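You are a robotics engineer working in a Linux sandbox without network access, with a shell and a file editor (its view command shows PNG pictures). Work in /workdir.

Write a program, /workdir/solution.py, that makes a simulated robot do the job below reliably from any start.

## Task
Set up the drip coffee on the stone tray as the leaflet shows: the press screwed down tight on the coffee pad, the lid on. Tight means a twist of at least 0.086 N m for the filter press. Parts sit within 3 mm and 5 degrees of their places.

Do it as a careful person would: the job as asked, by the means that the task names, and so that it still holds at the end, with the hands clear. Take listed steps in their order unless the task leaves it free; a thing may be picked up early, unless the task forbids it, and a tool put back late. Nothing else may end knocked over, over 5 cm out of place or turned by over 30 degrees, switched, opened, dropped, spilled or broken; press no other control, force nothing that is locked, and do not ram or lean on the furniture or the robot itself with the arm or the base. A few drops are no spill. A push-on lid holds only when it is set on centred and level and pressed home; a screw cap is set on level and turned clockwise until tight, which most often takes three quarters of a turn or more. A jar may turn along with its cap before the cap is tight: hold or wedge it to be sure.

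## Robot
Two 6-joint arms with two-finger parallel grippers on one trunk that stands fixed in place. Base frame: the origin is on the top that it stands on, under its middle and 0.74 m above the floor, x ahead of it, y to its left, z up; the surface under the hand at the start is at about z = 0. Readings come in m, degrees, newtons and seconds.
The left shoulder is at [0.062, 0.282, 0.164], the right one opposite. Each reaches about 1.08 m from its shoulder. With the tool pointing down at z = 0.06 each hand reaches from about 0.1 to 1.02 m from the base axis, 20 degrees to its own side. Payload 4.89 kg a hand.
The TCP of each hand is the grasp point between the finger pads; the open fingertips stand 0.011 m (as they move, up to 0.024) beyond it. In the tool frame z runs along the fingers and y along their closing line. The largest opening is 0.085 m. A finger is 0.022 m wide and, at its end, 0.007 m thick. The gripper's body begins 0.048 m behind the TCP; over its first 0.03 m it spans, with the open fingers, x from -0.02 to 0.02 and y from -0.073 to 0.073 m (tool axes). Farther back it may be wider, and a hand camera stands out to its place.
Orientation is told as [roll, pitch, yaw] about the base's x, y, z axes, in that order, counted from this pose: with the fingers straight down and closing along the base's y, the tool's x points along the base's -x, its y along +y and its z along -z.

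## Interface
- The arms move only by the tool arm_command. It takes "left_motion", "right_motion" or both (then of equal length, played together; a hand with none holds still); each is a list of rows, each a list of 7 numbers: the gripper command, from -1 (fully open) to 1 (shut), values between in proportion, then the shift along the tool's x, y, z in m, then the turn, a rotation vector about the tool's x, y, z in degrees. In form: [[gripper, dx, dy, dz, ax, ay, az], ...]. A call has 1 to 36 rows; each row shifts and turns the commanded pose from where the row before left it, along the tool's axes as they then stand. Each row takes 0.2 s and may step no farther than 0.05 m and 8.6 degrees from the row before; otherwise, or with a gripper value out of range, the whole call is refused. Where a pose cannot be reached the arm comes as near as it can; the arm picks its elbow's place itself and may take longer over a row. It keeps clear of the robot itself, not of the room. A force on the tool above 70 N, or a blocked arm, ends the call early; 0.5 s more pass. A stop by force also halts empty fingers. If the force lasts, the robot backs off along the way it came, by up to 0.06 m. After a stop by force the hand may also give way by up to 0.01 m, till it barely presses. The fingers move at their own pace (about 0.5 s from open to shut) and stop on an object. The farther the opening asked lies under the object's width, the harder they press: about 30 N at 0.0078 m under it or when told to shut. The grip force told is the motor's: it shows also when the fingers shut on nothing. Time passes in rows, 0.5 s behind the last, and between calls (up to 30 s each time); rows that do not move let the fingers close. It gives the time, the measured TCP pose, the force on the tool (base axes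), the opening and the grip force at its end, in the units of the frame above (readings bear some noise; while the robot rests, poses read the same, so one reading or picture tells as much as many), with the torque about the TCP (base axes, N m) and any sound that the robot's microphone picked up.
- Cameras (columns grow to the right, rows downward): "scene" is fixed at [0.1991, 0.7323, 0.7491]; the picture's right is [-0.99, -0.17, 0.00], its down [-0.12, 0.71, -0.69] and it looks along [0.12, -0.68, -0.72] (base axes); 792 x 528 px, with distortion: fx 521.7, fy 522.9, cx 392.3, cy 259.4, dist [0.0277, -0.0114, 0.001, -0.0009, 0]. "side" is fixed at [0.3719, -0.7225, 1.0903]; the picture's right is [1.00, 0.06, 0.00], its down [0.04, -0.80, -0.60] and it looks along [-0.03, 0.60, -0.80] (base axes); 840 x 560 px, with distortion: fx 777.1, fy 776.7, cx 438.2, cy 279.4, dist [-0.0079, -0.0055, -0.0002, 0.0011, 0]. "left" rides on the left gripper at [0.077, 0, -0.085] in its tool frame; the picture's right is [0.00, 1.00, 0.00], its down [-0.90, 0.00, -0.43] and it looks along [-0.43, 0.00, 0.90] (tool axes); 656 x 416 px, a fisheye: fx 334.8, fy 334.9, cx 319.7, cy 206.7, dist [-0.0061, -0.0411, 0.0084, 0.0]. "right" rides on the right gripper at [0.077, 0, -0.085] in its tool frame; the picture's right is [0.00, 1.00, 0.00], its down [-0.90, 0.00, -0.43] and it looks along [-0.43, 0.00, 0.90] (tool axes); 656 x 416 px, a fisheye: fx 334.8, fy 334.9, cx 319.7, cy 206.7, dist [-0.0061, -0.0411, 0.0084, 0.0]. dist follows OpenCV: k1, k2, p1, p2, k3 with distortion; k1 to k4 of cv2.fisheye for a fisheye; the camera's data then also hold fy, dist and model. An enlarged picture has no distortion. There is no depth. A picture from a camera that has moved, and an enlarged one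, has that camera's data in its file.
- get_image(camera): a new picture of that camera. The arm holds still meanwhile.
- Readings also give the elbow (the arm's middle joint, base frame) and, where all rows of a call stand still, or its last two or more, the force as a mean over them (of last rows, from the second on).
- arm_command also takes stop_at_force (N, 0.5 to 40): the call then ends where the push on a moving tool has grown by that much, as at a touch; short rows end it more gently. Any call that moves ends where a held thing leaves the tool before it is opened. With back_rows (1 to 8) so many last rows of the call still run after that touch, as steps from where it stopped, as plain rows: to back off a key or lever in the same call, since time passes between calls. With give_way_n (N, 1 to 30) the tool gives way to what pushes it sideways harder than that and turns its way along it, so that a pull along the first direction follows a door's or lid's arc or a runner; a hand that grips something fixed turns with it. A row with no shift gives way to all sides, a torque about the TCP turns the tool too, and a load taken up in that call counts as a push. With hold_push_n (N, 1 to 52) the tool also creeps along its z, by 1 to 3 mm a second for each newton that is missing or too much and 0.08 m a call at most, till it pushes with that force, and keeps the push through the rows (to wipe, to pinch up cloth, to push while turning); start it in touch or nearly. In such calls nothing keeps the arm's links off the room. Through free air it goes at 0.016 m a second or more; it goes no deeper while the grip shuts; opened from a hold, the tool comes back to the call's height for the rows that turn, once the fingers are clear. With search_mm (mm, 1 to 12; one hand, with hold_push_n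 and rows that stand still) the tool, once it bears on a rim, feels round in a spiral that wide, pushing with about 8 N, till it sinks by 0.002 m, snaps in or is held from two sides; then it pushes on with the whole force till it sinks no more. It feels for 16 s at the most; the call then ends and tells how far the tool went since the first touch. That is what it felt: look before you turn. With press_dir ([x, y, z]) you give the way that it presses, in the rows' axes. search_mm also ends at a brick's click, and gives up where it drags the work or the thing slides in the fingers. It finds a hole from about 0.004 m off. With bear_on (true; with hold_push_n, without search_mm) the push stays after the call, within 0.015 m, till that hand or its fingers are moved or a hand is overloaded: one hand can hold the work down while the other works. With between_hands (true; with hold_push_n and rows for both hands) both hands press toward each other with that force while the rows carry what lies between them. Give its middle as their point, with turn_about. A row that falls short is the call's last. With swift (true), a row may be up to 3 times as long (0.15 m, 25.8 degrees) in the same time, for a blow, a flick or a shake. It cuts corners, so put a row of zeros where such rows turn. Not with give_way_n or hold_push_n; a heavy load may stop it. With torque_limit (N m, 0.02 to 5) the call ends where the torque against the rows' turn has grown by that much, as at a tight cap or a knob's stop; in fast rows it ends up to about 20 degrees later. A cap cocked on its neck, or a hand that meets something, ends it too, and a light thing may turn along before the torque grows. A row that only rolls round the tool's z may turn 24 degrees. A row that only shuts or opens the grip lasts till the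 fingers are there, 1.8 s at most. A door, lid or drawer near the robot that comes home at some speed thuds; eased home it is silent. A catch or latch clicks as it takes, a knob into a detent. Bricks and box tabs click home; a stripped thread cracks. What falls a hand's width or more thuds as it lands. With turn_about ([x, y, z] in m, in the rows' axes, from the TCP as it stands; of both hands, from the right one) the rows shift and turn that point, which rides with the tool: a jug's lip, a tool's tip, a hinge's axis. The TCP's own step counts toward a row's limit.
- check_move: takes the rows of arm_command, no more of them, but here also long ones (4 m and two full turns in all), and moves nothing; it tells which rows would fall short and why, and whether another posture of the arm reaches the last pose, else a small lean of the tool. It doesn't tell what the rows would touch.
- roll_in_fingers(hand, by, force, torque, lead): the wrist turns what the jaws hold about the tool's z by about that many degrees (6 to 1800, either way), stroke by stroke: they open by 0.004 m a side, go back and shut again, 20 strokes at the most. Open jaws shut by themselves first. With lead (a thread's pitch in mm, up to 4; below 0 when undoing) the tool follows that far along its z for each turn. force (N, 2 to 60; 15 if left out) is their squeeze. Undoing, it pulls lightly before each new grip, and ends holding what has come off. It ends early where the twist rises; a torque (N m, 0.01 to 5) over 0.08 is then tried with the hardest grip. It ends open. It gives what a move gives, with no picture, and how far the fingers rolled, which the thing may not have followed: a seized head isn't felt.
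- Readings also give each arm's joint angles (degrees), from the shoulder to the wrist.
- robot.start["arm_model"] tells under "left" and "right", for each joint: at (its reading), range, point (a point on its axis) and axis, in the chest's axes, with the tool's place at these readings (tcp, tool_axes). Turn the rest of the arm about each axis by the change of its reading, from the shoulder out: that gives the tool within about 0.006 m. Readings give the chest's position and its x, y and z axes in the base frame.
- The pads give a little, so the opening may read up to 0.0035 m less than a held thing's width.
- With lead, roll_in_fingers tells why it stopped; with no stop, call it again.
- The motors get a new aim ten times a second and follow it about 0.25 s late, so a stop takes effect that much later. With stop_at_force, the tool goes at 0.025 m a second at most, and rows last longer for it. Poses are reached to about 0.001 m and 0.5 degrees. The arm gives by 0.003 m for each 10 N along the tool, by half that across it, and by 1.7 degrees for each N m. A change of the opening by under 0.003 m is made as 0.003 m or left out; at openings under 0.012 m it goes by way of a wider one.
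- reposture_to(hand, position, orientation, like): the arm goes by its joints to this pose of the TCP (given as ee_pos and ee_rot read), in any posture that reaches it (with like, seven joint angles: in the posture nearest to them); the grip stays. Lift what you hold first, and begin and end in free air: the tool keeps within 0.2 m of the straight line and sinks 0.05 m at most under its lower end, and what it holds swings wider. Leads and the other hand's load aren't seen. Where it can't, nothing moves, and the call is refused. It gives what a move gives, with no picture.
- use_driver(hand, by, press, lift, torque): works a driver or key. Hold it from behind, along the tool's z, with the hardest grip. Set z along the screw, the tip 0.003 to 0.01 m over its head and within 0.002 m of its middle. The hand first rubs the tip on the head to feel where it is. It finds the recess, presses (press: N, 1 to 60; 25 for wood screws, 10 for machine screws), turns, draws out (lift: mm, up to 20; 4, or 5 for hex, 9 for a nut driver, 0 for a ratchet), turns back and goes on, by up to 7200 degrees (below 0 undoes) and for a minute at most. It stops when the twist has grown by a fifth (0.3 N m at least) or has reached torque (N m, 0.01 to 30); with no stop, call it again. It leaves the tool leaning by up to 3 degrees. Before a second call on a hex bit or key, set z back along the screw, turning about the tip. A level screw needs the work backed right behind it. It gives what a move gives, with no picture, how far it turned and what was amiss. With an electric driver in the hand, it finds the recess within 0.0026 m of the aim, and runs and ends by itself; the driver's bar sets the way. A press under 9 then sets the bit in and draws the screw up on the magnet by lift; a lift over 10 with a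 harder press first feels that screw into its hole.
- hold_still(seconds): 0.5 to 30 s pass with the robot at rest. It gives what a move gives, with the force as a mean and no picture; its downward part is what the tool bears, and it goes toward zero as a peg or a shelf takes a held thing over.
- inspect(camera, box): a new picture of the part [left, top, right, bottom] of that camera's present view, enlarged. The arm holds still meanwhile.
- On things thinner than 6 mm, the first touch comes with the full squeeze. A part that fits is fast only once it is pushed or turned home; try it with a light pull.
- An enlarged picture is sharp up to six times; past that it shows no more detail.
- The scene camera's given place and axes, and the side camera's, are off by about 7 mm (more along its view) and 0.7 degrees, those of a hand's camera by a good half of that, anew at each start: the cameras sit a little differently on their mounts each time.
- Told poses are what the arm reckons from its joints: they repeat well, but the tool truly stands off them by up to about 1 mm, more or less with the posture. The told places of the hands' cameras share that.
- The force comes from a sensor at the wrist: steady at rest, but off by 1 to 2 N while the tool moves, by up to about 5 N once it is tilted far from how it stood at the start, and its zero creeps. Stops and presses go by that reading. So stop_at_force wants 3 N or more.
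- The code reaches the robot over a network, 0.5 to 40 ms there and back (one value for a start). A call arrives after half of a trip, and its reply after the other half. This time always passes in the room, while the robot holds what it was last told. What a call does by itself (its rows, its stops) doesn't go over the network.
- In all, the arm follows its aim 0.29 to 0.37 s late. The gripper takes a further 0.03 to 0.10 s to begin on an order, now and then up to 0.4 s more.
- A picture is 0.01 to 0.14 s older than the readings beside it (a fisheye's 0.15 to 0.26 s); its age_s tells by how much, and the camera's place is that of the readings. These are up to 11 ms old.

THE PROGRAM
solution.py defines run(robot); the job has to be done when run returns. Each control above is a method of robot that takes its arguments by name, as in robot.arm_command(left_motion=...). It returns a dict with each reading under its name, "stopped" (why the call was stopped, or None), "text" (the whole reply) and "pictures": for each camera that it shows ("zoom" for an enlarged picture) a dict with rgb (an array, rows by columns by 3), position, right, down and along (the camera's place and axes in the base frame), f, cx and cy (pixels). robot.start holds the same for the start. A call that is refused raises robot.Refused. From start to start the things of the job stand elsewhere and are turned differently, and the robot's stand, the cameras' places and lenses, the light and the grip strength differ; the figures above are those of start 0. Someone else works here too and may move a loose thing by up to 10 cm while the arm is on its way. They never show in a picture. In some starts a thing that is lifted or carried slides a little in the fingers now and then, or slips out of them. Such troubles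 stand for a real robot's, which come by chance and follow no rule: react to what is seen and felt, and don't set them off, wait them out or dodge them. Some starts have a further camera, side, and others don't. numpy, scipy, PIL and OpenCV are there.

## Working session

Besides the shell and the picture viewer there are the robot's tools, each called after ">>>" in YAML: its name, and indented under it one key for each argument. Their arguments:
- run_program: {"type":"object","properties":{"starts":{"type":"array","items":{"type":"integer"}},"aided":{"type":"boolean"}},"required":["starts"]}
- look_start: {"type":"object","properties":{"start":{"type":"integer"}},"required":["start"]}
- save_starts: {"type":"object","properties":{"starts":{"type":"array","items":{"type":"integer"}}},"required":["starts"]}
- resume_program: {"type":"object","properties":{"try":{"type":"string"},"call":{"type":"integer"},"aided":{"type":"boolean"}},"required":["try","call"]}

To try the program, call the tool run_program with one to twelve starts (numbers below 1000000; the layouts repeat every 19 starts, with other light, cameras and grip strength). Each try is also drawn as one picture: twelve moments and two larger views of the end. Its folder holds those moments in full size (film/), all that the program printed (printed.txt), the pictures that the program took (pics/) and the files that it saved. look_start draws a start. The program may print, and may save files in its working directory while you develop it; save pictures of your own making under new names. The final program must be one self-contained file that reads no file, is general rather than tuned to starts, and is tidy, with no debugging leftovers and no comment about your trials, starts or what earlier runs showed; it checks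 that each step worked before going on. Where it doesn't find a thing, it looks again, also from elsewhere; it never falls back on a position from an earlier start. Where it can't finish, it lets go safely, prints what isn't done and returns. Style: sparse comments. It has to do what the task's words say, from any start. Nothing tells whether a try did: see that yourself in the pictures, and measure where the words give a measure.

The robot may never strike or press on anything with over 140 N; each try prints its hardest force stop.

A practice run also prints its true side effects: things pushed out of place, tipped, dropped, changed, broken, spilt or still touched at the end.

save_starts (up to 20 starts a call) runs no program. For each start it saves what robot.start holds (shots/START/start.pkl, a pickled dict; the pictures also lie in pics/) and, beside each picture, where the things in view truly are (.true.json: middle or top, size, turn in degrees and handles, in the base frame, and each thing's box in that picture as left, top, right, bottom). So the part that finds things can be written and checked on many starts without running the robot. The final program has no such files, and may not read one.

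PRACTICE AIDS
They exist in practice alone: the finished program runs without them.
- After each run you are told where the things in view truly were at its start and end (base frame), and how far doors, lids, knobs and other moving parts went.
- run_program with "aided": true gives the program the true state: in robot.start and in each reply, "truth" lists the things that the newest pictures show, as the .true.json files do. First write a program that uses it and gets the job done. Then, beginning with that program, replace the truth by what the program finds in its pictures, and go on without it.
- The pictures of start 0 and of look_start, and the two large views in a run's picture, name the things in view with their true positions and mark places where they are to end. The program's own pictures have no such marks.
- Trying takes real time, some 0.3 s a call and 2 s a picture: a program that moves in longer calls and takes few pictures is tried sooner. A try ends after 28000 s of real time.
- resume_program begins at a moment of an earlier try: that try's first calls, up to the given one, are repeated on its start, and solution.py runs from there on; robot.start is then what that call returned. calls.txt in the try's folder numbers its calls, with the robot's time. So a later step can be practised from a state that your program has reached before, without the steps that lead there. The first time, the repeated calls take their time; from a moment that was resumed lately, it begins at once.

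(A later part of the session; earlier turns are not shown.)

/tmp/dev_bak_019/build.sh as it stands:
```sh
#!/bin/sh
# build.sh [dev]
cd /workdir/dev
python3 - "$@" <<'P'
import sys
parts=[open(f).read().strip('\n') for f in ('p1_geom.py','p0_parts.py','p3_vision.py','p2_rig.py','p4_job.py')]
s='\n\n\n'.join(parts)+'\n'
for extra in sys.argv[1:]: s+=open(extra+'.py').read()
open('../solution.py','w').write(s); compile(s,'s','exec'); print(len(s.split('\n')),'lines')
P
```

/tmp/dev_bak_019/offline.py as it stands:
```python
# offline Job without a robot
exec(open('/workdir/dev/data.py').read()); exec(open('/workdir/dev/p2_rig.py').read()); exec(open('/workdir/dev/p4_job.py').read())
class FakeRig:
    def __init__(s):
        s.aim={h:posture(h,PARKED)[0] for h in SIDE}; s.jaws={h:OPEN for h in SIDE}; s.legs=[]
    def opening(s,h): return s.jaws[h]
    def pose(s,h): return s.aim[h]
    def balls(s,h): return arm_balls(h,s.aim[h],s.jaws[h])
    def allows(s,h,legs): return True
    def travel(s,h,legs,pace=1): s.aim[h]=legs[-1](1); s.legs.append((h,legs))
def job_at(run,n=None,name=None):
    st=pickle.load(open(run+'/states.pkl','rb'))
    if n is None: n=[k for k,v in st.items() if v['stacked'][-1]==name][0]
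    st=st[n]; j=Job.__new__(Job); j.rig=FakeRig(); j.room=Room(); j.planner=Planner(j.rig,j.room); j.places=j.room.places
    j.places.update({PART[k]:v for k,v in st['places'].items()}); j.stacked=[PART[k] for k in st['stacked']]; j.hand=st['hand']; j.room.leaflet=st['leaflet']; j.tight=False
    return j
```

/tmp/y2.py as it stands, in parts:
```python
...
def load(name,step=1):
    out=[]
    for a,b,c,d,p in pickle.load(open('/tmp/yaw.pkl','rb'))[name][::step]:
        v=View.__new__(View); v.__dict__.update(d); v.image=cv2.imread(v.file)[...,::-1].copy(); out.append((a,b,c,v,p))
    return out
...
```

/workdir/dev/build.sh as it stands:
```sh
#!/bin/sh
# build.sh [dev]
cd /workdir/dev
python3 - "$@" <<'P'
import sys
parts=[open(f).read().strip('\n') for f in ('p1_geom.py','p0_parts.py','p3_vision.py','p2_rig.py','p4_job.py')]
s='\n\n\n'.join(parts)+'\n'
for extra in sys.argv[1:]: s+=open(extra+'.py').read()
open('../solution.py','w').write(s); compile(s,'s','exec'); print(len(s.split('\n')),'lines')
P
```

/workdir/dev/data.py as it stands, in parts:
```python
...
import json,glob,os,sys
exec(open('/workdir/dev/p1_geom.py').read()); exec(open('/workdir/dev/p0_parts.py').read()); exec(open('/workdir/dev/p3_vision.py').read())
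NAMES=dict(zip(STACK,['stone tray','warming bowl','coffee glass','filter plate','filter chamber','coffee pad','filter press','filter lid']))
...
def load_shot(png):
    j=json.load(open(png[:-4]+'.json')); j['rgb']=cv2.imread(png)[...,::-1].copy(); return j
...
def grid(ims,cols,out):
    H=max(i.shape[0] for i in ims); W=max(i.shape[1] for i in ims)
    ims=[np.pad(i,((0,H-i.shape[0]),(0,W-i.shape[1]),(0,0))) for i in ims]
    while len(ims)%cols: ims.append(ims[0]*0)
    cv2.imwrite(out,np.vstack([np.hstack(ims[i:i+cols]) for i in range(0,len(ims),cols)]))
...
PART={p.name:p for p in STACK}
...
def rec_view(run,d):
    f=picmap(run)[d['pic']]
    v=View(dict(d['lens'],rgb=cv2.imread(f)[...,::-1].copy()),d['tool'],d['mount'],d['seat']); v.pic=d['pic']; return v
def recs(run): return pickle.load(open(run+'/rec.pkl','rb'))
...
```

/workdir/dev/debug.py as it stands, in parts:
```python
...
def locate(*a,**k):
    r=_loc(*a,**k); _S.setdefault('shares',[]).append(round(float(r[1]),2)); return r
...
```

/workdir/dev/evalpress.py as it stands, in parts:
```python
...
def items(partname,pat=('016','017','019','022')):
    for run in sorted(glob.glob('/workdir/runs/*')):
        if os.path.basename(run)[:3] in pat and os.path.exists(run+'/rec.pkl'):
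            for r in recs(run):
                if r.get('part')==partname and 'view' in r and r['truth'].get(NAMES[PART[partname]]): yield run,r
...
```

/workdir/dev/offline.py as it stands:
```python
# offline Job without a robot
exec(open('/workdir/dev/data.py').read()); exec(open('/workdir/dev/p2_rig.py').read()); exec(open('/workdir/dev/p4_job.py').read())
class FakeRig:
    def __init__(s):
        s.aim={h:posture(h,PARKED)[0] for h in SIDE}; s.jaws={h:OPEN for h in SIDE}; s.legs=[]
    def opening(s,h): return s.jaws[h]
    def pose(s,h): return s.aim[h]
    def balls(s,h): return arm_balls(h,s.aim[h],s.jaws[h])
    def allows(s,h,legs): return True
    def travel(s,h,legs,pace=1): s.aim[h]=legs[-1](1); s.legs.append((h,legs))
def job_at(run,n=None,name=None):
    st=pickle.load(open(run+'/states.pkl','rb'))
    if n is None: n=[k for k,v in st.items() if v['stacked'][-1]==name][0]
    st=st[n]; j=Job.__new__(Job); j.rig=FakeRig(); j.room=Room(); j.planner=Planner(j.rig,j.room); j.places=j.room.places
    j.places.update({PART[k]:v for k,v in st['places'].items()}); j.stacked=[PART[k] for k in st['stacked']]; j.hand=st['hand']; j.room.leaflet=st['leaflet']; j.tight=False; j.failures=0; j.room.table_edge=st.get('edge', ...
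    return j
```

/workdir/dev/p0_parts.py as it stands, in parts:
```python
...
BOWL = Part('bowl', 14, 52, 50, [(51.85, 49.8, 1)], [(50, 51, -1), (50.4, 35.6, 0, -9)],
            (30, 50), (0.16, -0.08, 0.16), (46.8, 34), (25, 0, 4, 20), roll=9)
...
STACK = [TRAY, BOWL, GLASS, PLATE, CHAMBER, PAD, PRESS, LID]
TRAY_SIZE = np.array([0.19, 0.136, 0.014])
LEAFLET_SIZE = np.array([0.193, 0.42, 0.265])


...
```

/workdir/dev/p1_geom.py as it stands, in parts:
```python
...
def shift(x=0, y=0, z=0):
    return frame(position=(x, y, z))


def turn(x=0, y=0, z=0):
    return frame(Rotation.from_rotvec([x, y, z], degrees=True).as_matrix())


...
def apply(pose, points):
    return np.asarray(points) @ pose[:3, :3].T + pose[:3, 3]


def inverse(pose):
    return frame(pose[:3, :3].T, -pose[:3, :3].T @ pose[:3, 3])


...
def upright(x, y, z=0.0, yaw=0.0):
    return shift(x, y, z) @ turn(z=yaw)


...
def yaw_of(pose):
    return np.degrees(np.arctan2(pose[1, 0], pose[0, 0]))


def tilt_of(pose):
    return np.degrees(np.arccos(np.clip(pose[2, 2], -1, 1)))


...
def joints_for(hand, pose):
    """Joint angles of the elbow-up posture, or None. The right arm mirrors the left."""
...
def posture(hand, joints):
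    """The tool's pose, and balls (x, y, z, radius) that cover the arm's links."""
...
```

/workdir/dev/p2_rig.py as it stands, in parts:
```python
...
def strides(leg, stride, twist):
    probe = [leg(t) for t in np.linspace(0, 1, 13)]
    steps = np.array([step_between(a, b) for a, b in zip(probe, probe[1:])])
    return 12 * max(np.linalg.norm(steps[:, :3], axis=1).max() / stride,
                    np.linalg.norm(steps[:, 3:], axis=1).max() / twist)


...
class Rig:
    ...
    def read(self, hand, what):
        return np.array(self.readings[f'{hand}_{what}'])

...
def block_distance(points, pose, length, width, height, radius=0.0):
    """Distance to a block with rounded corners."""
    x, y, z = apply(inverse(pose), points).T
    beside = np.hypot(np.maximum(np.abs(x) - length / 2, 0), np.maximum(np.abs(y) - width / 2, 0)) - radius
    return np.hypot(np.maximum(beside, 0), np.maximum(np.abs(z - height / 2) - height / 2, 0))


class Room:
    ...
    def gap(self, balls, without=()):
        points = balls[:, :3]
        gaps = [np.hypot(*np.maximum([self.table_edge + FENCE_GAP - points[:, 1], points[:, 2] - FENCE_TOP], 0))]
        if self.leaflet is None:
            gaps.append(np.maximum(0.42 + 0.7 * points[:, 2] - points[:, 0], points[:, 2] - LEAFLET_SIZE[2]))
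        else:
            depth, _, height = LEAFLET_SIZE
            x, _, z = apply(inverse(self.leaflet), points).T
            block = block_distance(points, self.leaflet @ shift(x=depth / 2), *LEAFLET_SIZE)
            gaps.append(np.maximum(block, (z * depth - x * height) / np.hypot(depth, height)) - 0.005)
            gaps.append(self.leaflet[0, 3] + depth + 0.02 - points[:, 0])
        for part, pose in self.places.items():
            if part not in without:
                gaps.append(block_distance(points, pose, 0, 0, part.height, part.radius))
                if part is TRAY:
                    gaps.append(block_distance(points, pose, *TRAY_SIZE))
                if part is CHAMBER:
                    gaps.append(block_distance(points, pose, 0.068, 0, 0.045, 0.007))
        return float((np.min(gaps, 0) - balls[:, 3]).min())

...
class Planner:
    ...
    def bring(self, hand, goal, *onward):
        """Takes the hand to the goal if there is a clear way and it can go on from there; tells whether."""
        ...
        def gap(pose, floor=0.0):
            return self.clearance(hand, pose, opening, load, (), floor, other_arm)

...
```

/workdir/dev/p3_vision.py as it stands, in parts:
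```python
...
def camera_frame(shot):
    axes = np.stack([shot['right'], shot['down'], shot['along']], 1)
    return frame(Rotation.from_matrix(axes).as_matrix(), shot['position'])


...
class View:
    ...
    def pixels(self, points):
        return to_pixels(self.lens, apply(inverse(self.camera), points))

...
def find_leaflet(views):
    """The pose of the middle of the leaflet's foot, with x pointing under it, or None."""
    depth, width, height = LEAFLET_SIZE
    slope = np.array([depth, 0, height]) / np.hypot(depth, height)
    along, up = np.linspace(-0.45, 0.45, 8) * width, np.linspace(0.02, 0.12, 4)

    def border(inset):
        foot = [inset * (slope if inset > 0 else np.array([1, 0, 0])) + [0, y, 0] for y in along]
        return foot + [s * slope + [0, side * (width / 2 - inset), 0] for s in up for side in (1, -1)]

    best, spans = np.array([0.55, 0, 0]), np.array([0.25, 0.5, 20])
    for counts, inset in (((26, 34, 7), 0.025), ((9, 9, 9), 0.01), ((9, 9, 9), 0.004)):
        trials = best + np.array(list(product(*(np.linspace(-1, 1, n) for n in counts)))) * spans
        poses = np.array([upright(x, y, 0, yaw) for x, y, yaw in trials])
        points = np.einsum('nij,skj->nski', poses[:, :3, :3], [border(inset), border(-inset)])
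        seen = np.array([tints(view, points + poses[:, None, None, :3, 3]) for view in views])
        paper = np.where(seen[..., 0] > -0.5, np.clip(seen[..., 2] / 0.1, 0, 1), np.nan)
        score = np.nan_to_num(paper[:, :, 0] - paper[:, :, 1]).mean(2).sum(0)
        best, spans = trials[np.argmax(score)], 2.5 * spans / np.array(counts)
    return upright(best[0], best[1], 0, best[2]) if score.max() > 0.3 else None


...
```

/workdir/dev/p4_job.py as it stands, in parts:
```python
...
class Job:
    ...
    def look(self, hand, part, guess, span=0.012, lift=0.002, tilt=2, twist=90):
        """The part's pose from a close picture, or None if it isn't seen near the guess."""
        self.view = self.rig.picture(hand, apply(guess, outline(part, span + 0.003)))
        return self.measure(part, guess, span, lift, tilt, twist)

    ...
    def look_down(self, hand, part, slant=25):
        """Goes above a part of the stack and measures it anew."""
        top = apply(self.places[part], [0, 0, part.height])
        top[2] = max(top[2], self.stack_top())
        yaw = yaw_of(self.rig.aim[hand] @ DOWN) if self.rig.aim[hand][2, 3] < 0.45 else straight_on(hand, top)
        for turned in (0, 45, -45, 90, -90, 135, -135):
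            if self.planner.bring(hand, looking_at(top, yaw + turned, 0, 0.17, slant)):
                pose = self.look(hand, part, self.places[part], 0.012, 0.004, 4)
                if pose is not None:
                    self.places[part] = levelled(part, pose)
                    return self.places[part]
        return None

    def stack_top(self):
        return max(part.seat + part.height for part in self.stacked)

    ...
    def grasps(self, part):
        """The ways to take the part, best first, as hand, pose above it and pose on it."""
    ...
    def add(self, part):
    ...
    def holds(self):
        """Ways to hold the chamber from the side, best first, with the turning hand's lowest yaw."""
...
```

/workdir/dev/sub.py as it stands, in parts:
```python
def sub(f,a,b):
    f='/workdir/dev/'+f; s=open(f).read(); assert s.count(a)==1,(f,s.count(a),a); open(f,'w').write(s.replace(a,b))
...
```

View /workdir/runs/038_start333/film/10_484s.png

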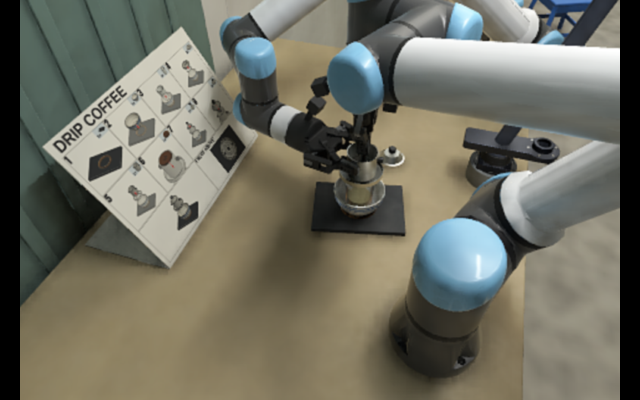

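```bash
cd /workdir; cat > dev/t_leaf.py <<'EOF'
exec(open('/workdir/dev/offline.py').read())
run='/workdir/runs/038_start333'
j=job_at(run,284); j.holders=[]
r=[r for r in recs(run) if r['kind']=='look_inside'][0]
j.rig.aim['right']=r['view']['tool']; j.rig.jaws['right']=0.02
h,hold,low=j.holds()[0]
print(j.planner.bring(h,hold@shift(z=-0.06),hold))
L=upright(0.5445,0.2367,0,-1)
S=np.array([[t*0.193,y,t*0.265] for t in np.linspace(0,1,40) for y in np.linspace(-.21,.21,60)]); S=apply(L,S)
for leg in j.rig.legs[-1][1]:
    print('leg',round(strides(leg,0.04,7.2),1))
    if strides(leg,0.04,7.2)<0.1: continue
    for t in np.linspace(0,1,11):
        p=leg(t); q=joints_for(h,p); b=posture(h,q)[1]; d=np.linalg.norm(b[:,None,:3]-S,axis=2).min(1)-b[:,3]; k=d.argmin()
        print('  %.1f'%t,q.round(),k,b[k,:3].round(3),'true %.3f model %.3f'%(d[k],j.room.gap(b,STACK)))
EOF
python3 dev/t_leaf.py; python3 -c "
import json,glob
for f in glob.glob('shots/10/pics/000_scene.true.json'):
    print([t for t in json.load(open(f))['things'] if t['name']=='leaflet'])"
```

```text
True
leg 1.0
  0.0 [57. 24. 73. 97. 90. 42.] 14 [0.386 0.037 0.504] true 0.374 model 0.327
  0.1 [57. 24. 73. 97. 90. 42.] 14 [0.386 0.037 0.507] true 0.376 model 0.327
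  0.2 [57. 24. 72. 96. 90. 42.] 14 [0.386 0.037 0.511] true 0.378 model 0.327
  0.3 [57. 24. 72. 96. 90. 42.] 14 [0.386 0.037 0.515] true 0.381 model 0.327
  0.4 [57. 24. 71. 95. 90. 42.] 14 [0.386 0.037 0.519] true 0.383 model 0.327
  0.5 [57. 24. 71. 95. 90. 42.] 14 [0.386 0.037 0.523] true 0.385 model 0.327
  0.6 [57. 24. 70. 94. 90. 42.] 14 [0.386 0.037 0.527] true 0.387 model 0.327
  0.7 [57. 24. 70. 94. 90. 42.] 14 [0.386 0.037 0.53 ] true 0.390 model 0.327
  0.8 [57. 23. 69. 93. 90. 42.] 14 [0.386 0.037 0.534] true 0.392 model 0.327
  0.9 [57. 23. 69. 92. 90. 42.] 14 [0.386 0.037 0.538] true 0.394 model 0.327
  1.0 [57. 23. 68. 92. 90. 42.] 14 [0.386 0.037 0.542] true 0.397 model 0.327
leg 14.7
  0.0 [57. 23. 68. 92. 90. 42.] 14 [0.386 0.037 0.542] true 0.397 model 0.327
  0.1 [54. 26. 67. 84. 85. 38.] 14 [0.411 0.038 0.53 ] true 0.370 model 0.301
  0.2 [52. 28. 65. 75. 79. 34.] 14 [0.437 0.037 0.518] true 0.342 model 0.276
  0.3 [50. 30. 63. 67. 74. 29.] 14 [0.463 0.034 0.505] true 0.314 model 0.250
  0.4 [48. 33. 61. 58. 69. 25.] 14 [0.489 0.03  0.492] true 0.286 model 0.224
  0.5 [46. 35. 60. 50. 63. 21.] 14 [0.514 0.024 0.478] true 0.258 model 0.198
  0.6 [44. 38. 58. 42. 58. 17.] 19 [0.493 0.17  0.393] true 0.224 model 0.173
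  0.7 [42. 40. 56. 33. 53. 13.] 19 [0.515 0.153 0.367] true 0.191 model 0.147
  0.8 [40. 42. 55. 25. 47.  8.] 19 [0.535 0.134 0.342] true 0.160 model 0.123
  0.9 [38. 45. 53. 16. 42.  4.] 19 [0.552 0.113 0.32 ] true 0.132 model 0.098
  1.0 [36. 47. 51.  8. 37.  0.] 19 [0.568 0.091 0.3  ] true 0.108 model 0.074
leg 3.9
  0.0 [36. 47. 51.  8. 37.  0.] 19 [0.568 0.091 0.3  ] true 0.108 model 0.074
  0.1 [36. 47. 53. 10. 37.  0.] 19 [0.568 0.091 0.285] true 0.099 model 0.074
  0.2 [36. 48. 54. 12. 37.  0.] 19 [0.568 0.091 0.269] true 0.090 model 0.074
  0.3 [36. 48. 55. 14. 37.  0.] 19 [0.568 0.091 0.254] true 0.081 model 0.074
  0.4 [36. 49. 57. 16. 37.  0.] 19 [0.568 0.091 0.238] true 0.072 model 0.068
  0.5 [36. 50. 58. 17. 37.  0.] 19 [0.568 0.091 0.223] true 0.062 model 0.059
  0.6 [36. 50. 59. 19. 37.  0.] 19 [0.568 0.091 0.207] true 0.053 model 0.050
  0.7 [36. 51. 59. 21. 37.  0.] 19 [0.568 0.091 0.192] true 0.044 model 0.041
  0.8 [36. 52. 60. 22. 37.  0.] 19 [0.568 0.091 0.176] true 0.035 model 0.032
  0.9 [36. 53. 61. 24. 37.  0.] 19 [0.568 0.091 0.161] true 0.026 model 0.023
  1.0 [36. 54. 61. 25. 37.  0.] 19 [0.568 0.091 0.145] true 0.017 model 0.013
[{'name': 'leaflet', 'centre': [0.641, 0.235, 0.133], 'size': [0.42, 0.193, 0.265], 'yaw': -91.0, 'tilt': 0, 'foot_top_z': [0.0, 0.265], 'box': [97, 76, 330, 372]}]
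```

```bash
cd /workdir; cat > dev/t_leaf2.py <<'EOF'
exec(open('/workdir/dev/data.py').read())
run='/workdir/runs/038_start333'
r=[r for r in recs(run) if r['kind']=='survey'][-1]
vs=[rec_view(run,d) for d in r['views']]
L=upright(0.5445,0.2367,0,-1); ims=[]
for v in (vs[0],vs[3],vs[7],vs[4]):
    im=cv2.resize(v.lens['rgb'][...,::-1],None,fx=1.4,fy=1.4,interpolation=cv2.INTER_CUBIC).copy()
    for depth,col in((0.193,(0,0,255)),(0.153,(0,255,0)),(0.12,(255,0,0))):
        P=[[t*depth,y,t*0.265] for t in np.linspace(0,1,16) for y in(-.21,.21)]+[[depth,y,0.265] for y in np.linspace(-.21,.21,20)]
        for q in v.pixels(apply(L,np.array(P))): cv2.circle(im,tuple(int(x) for x in (q+0.5)*1.4),2,col,-1)
    ims.append(im)
grid(ims,2,'v/leaf.png')
EOF
python3 dev/t_leaf2.py
```

```text
(no output)
```

View /workdir/v/leaf.png

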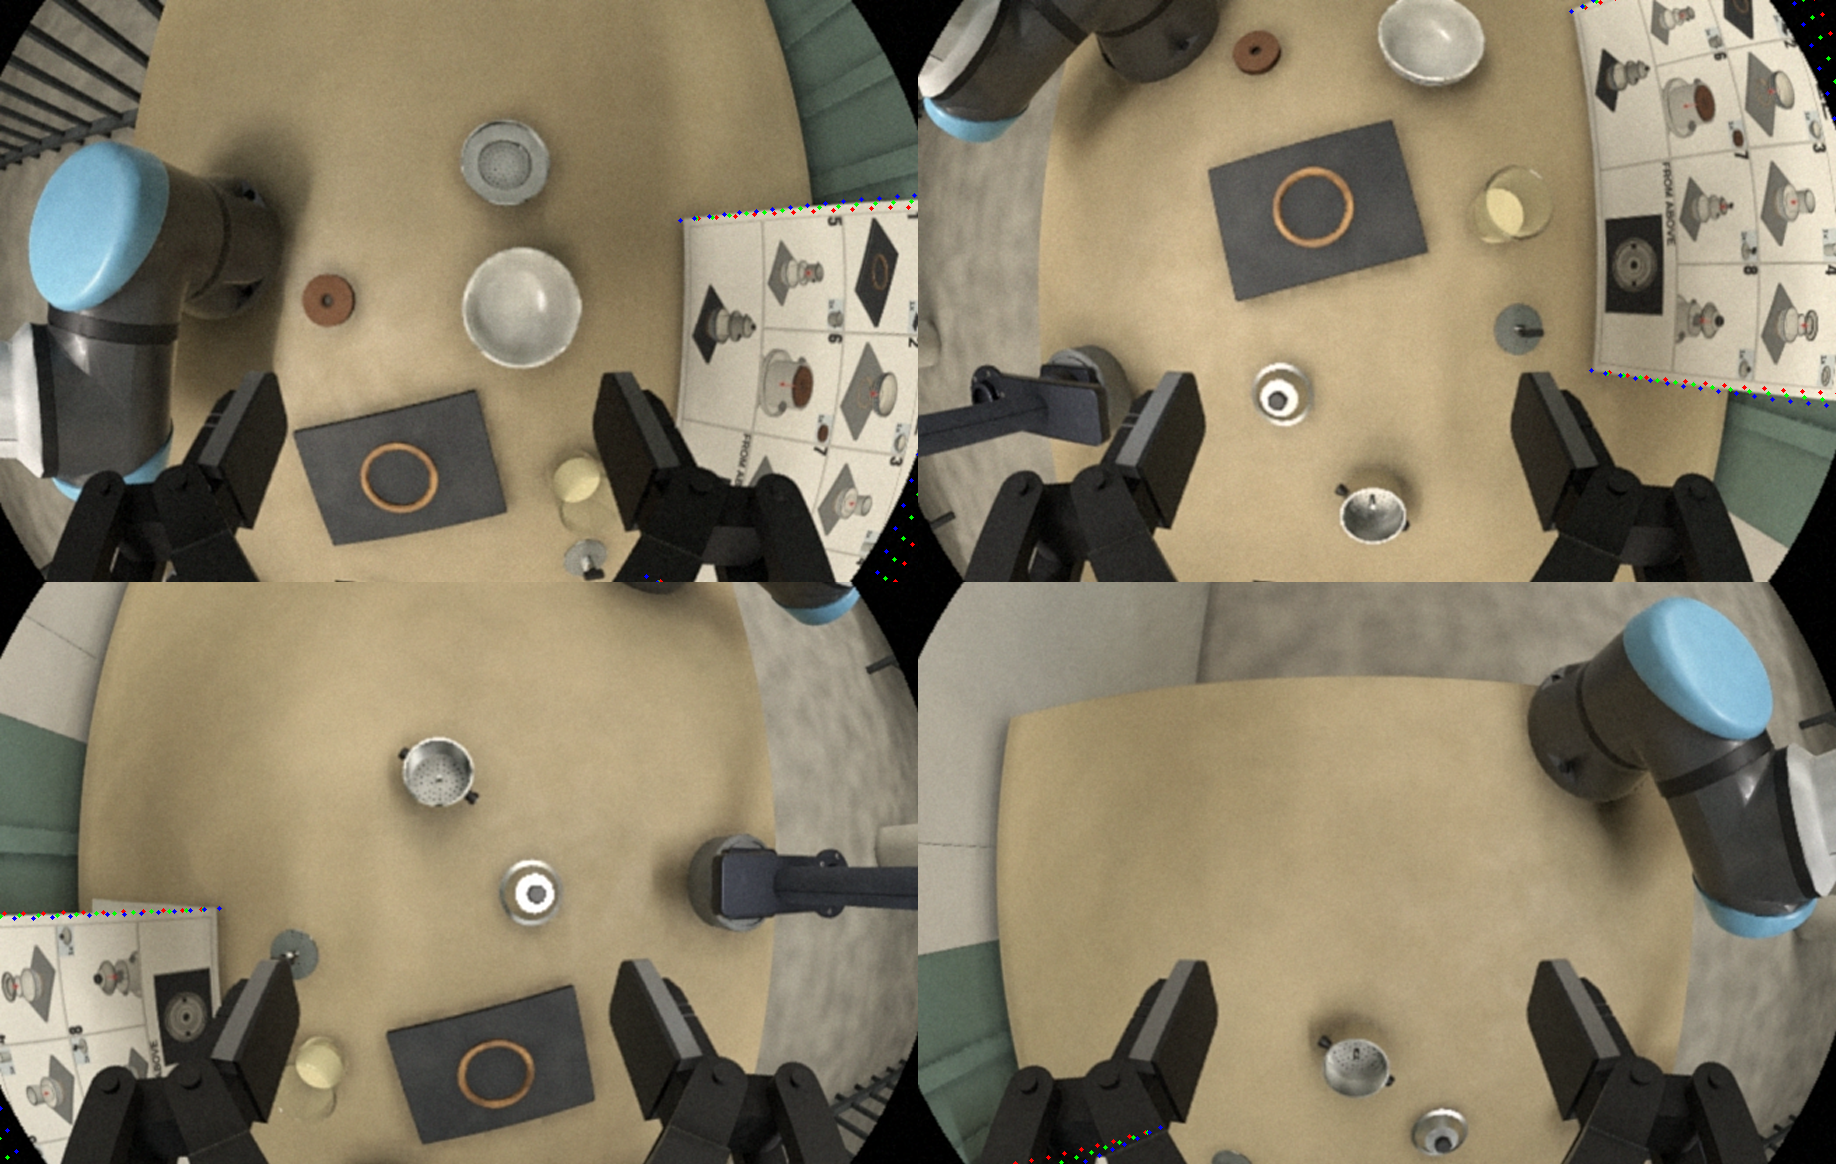

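```bash
cd /workdir; cat > dev/t_leaf2.py <<'EOF'
exec(open('/workdir/dev/data.py').read())
ims=[]
for n,cam in((10,'scene'),(10,'side'),(3,'scene'),(3,'side')):
    f=f'shots/{n}/pics/000_{cam}.png'
    if not os.path.exists(f): continue
    s=load_shot(f); t=[t for t in json.load(open(f[:-4]+'.true.json'))['things'] if t['name']=='leaflet'][0]
    L=upright(*t['centre'][:2],0,t['yaw']+90)@shift(x=-0.0965)
    K=np.array([[s['f'],0,s['cx']],[0,s.get('fy',s['f']),s['cy']],[0,0,1]])
    im=cv2.resize(s['rgb'][...,::-1],None,fx=2,fy=2,interpolation=cv2.INTER_CUBIC).copy(); allq=[]
    for depth,col in((0.193,(0,0,255)),(0.153,(0,255,0)),(0.12,(255,0,0))):
        P=[[t*depth,y,t*0.265] for t in np.linspace(0,1,16) for y in(-.21,.21)]+[[depth,y,0.265] for y in np.linspace(-.21,.21,20)]
        Q=cv2.projectPoints(apply(inverse(camera_frame(s))@L,np.array(P)),np.zeros(3),np.zeros(3),K,np.array(s.get('dist',[0]*5),float))[0][:,0]
        for q in Q: cv2.circle(im,tuple(int(x) for x in (q+0.5)*2),2,col,-1)
        allq+=list(Q*2)
    lo=np.maximum(np.min(allq,0)-40,0).astype(int); hi=(np.max(allq,0)+40).astype(int)
    ims.append(im[lo[1]:hi[1],lo[0]:hi[0]])
grid(ims,2,'v/leaf.png')
EOF
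python3 dev/t_leaf2.py
```

```text
(no output)
```

View /workdir/v/leaf.png

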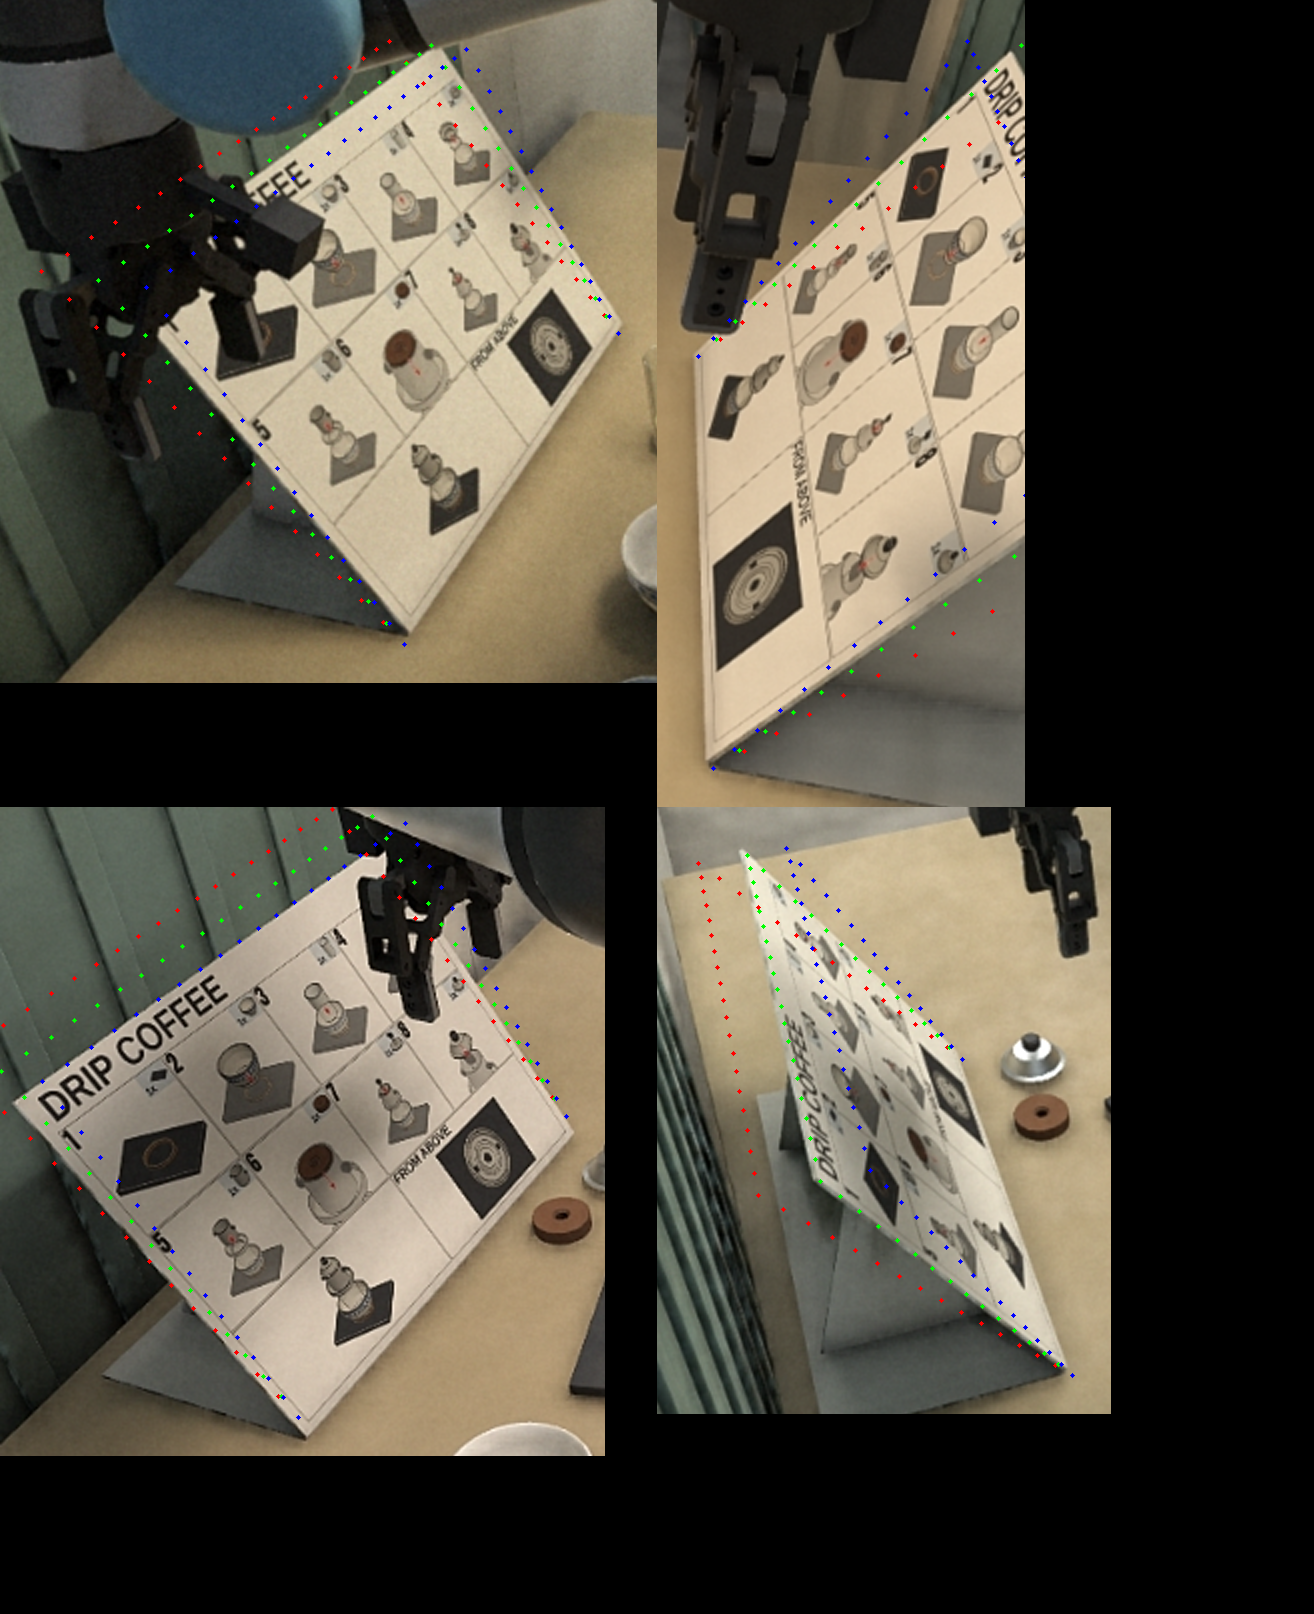

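```bash
cd /workdir; grep -n 'LEAFLET_SIZE' dev/p*.py; cat > dev/t_opts.py <<'EOF'
exec(open('/workdir/dev/offline.py').read())
k=int(sys.argv[1]); runs=sorted(glob.glob('/workdir/runs/035_*')+glob.glob('/workdir/runs/038_*'))
seen=set(); runs=[r for r in runs if '331' not in r and not (int(r[-3:])%19 in seen or seen.add(int(r[-3:])%19))]
for run in runs[k::2]:
    out=[]
    for below,part in zip(STACK,STACK[1:]):
        try: j=job_at(run,name=below.name)
        except IndexError: continue
        j.holders=[]
        if part in j.places: out.append(len(j.grasps(part)))
    j=job_at(run,name='press'); j.holders=[]; hs=j.holds()
    print(run[-3:],int(run[-3:])%19,'grasps',*out,'holds',sum(h[0]=='left' for h in hs),sum(h[0]=='right' for h in hs),flush=True)
EOF
cat > /tmp/e.py <<'EOF'
exec(open('/workdir/dev/sub.py').read())
sub('p0_parts.py',"LEAFLET_SIZE = np.array([0.193, 0.42, 0.265])","LEAFLET_SIZE = np.array([0.193, 0.42, 0.265])\nLEAFLET_SLOPE = turn(y=-60)[:3, 0]")
sub('p3_vision.py',"""    depth, width, height = LEAFLET_SIZE
    slope = np.array([depth, 0, height]) / np.hypot(depth, height)
""","""    width, slope = LEAFLET_SIZE[1], LEAFLET_SLOPE
""")
sub('p2_rig.py',"""            depth, _, height = LEAFLET_SIZE
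            x, _, z = apply(inverse(self.leaflet), points).T
            block = block_distance(points, self.leaflet @ shift(x=depth / 2), *LEAFLET_SIZE)
            gaps.append(np.maximum(block, (z * depth - x * height) / np.hypot(depth, height)) - 0.005)
            gaps.append(self.leaflet[0, 3] + depth + 0.02 - points[:, 0])
""","""            before = np.cross(LEAFLET_SLOPE, apply(inverse(self.leaflet), points)) @ [0, -1, 0]
            block = block_distance(points, self.leaflet @ shift(x=LEAFLET_SIZE[0] / 2), *LEAFLET_SIZE)
            gaps.append(np.maximum(block, before) - 0.008)
            gaps.append(self.leaflet[0, 3] + LEAFLET_SIZE[0] + 0.02 - points[:, 0])
""")
sub('p2_rig.py',"0.42 + 0.7 * points[:, 2]","0.42 + 0.5 * points[:, 2]")
sub('p4_job.py',"""        top = apply(self.places[part], [0, 0, part.height])
        top[2] = max(top[2], self.stack_top())
""","""        guess = upright(*self.places[part][:2, 3], part.seat, yaw_of(self.places[part]))
        top = np.r_[guess[:2, 3], max(part.seat + part.height, self.stack_top())]
""")
sub('p4_job.py',"pose = self.look(hand, part, self.places[part], 0.012, 0.004, 4)","pose = self.look(hand, part, guess, 0.012, 0.002, 4)")
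EOF
export OMP_NUM_THREADS=1 OPENBLAS_NUM_THREADS=1; (python3 dev/t_opts.py 0 & python3 dev/t_opts.py 1; wait) | sort > /tmp/a.txt; python3 /tmp/e.py; python3 -c "
exec(open('dev/data.py').read()); print(LEAFLET_SLOPE, np.cross(LEAFLET_SLOPE,np.array([[0,0,1.],[1,0,0]]))@[0,-1,0])"; (python3 dev/t_opts.py 0 & python3 dev/t_opts.py 1; wait) | sort > /tmp/b.txt; paste /tmp/a.txt /tmp/b.txt
```

```text
dev/p0_parts.py:56:LEAFLET_SIZE = np.array([0.193, 0.42, 0.265])
dev/p2_rig.py:182:            gaps.append(np.maximum(0.42 + 0.7 * points[:, 2] - points[:, 0], points[:, 2] - LEAFLET_SIZE[2]))
dev/p2_rig.py:184:            depth, _, height = LEAFLET_SIZE
dev/p2_rig.py:186:            block = block_distance(points, self.leaflet @ shift(x=depth / 2), *LEAFLET_SIZE)
dev/p3_vision.py:315:    depth, width, height = LEAFLET_SIZE
[0.5   0.    0.866] [ 0.5   -0.866]
320 16 grasps 63 46 85 8 45 4 46 holds 5 7	320 16 grasps 63 46 85 8 45 4 46 holds 5 6
321 17 grasps 70 45 23 19 46 4 45 holds 19 12	321 17 grasps 70 45 23 19 46 4 45 holds 19 12
322 18 grasps 68 46 46 20 38 4 46 holds 13 10	322 18 grasps 68 46 46 20 38 4 46 holds 13 10
323 0 grasps 89 46 63 20 46 4 46 holds 23 8	323 0 grasps 89 46 63 20 46 4 46 holds 23 7
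324 1 grasps 91 44 66 16 45 8 46 holds 11 13	324 1 grasps 91 44 66 16 45 8 46 holds 11 13
325 2 grasps 81 46 32 19 46 4 46 holds 0 18	325 2 grasps 81 46 32 19 46 4 46 holds 0 18
326 3 grasps 92 46 66 19 45 4 46 holds 7 16	326 3 grasps 92 46 66 19 45 4 46 holds 7 15
327 4 grasps 92 45 75 20 45 4 18 holds 6 13	327 4 grasps 92 45 75 20 45 4 18 holds 6 13
328 5 grasps 76 26 92 20 45 4 46 holds 0 21	328 5 grasps 76 26 92 20 45 4 46 holds 0 21
329 6 grasps 71 46 46 20 19 4 46 holds 3 7	329 6 grasps 71 46 46 20 19 4 46 holds 3 7
330 7 grasps 65 46 27 19 45 4 45 holds 0 14	330 7 grasps 65 46 27 19 45 4 45 holds 0 12
332 9 grasps 80 46 47 24 20 4 46 holds 3 8	332 9 grasps 80 46 47 24 20 4 46 holds 3 5
333 10 grasps 79 46 46 19 22 4 45 holds 3 9	333 10 grasps 79 46 46 19 22 4 45 holds 3 6
334 11 grasps 69 45 45 18 46 4 46 holds 19 14	334 11 grasps 69 45 45 18 46 4 46 holds 19 14
335 12 grasps 67 46 63 19 23 4 46 holds 21 16	335 12 grasps 62 46 63 19 23 4 46 holds 21 16
336 13 grasps 46 46 76 18 23 4 46 holds 4 6	336 13 grasps 46 46 76 18 23 4 46 holds 4 4
337 14 grasps 76 46 92 19 14 4 42 holds 21 16	337 14 grasps 76 46 92 19 14 4 42 holds 19 16
338 15 grasps 92 46 51 19 46 4 46 holds 8 7	338 15 grasps 92 46 51 19 46 4 46 holds 6 7
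```

```bash
cd /workdir; cat > dev/t_ld.py <<'EOF'
exec(open('/workdir/dev/data.py').read())
from collections import defaultdict
k=int(sys.argv[1]); E=defaultdict(list)
runs=sorted(g for p in('038','035','025_start219','025_start220','029','028') for g in glob.glob('runs/'+p+'*'))
for run in runs[k::2]:
    for i,r in enumerate(recs(run)):
        if r['kind']!='look_down': continue
        part=PART[r['part']]; t=r['truth'].get(NAMES[part]); v=rec_view(run,r['view'])
        g=upright(*r['guess'][:2,3],part.seat,yaw_of(r['guess']))
        p,s=locate(v,part,g,0.012,0.002,4); ok=s>=(0.25 if part is BOWL else 0.38)
        err=lambda p:(apply(p,[0,0,part.height/2])-t['centre'])*1000
        off=(np.array(t['centre'])-apply(g,[0,0,part.height/2]))*1000
        if ok: E[part.name].append(err(p))
        if ok!=(r['pose'] is not None) or ok and (np.abs(err(p)).max()>2.6 or np.abs(off).max()>4.5 or (t.get('tilt') or 0)%180>3):
            print(run[5:],i,part.name,'true off',off.round(0),'t',t.get('tilt'),'new',err(p).round(1),'t%.0f %.2f'%(tilt_of(p),s),'old',None if r['pose'] is None else err(r['pose']).round(1))
print({n:(len(e),np.std(e,0).round(2).tolist()) for n,e in E.items()})
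EOF
export OMP_NUM_THREADS=1 OPENBLAS_NUM_THREADS=1; (python3 dev/t_ld.py 0 & python3 dev/t_ld.py 1; wait) | cut -c1-330; dev/build.sh debug
```

```text
025_start219 33 pad true off [ 1. -1.  1.] t 0 new [-1.1 -0.1 -3.7] t2 0.63 old [-1.1 -0.1 -3.8]
038_start337 33 pad true off [-0.  1.  1.] t 0 new [ 0.7  1.1 -3.3] t3 0.62 old [ 0.7  1.  -3.1]
{'bowl': (18, [0.64, 0.52, 0.19]), 'glass': (19, [0.49, 0.46, 0.17]), 'plate': (17, [0.71, 0.58, 0.14]), 'chamber': (62, [0.61, 0.63, 0.23]), 'pad': (16, [0.65, 0.66, 1.02]), 'press': (31, [0.57, 0.74, 0.29]), 'lid': (15, [0.63, 0.54, 0.19])}
029_start243 12 glass true off [-1. -5.  1.] t 0 new [-0.5  0.5 -0.5] t0 0.68 old [-0.5  0.5 -0.5]
038_start340 58 chamber true off [-3. -6.  0.] t 0 new [-0.1  1.1 -0.2] t0 0.57 old [ 1.4  3.3 -9.5]
038_start340 63 chamber true off [-3. -8.  0.] t 0 new [ 0.4  0.7 -0.2] t0 0.57 old [ 1.3  3.6 -9.3]
038_start340 66 chamber true off [-1. -9.  0.] t 0 new [ 0.6  0.4 -0.2] t1 0.56 old [ 1.7  2.6 -9.4]
038_start340 68 chamber true off [-3. -5.  0.] t 0 new [ 0.1  0.6 -0.1] t1 0.55 old [ 1.1  3.1 -9.4]
038_start340 71 chamber true off [-1. -5.  0.] t 0 new [ 0.5  1.  -0.1] t0 0.56 old [  0.9   1.5 -10.3]
038_start340 78 chamber true off [-5. -4.  0.] t 0 new [ 0.5  1.5 -0. ] t1 0.56 old [  1.5   2.  -10.3]
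{'bowl': (17, [0.59, 0.67, 0.21]), 'glass': (22, [0.54, 0.62, 0.19]), 'plate': (19, [0.5, 0.55, 0.16]), 'chamber': (77, [0.6, 0.69, 0.21]), 'pad': (17, [0.6, 0.53, 0.32]), 'press': (39, [0.65, 0.69, 0.28]), 'lid': (16, [0.59, 0.55, 0.19])}
1790 lines
```

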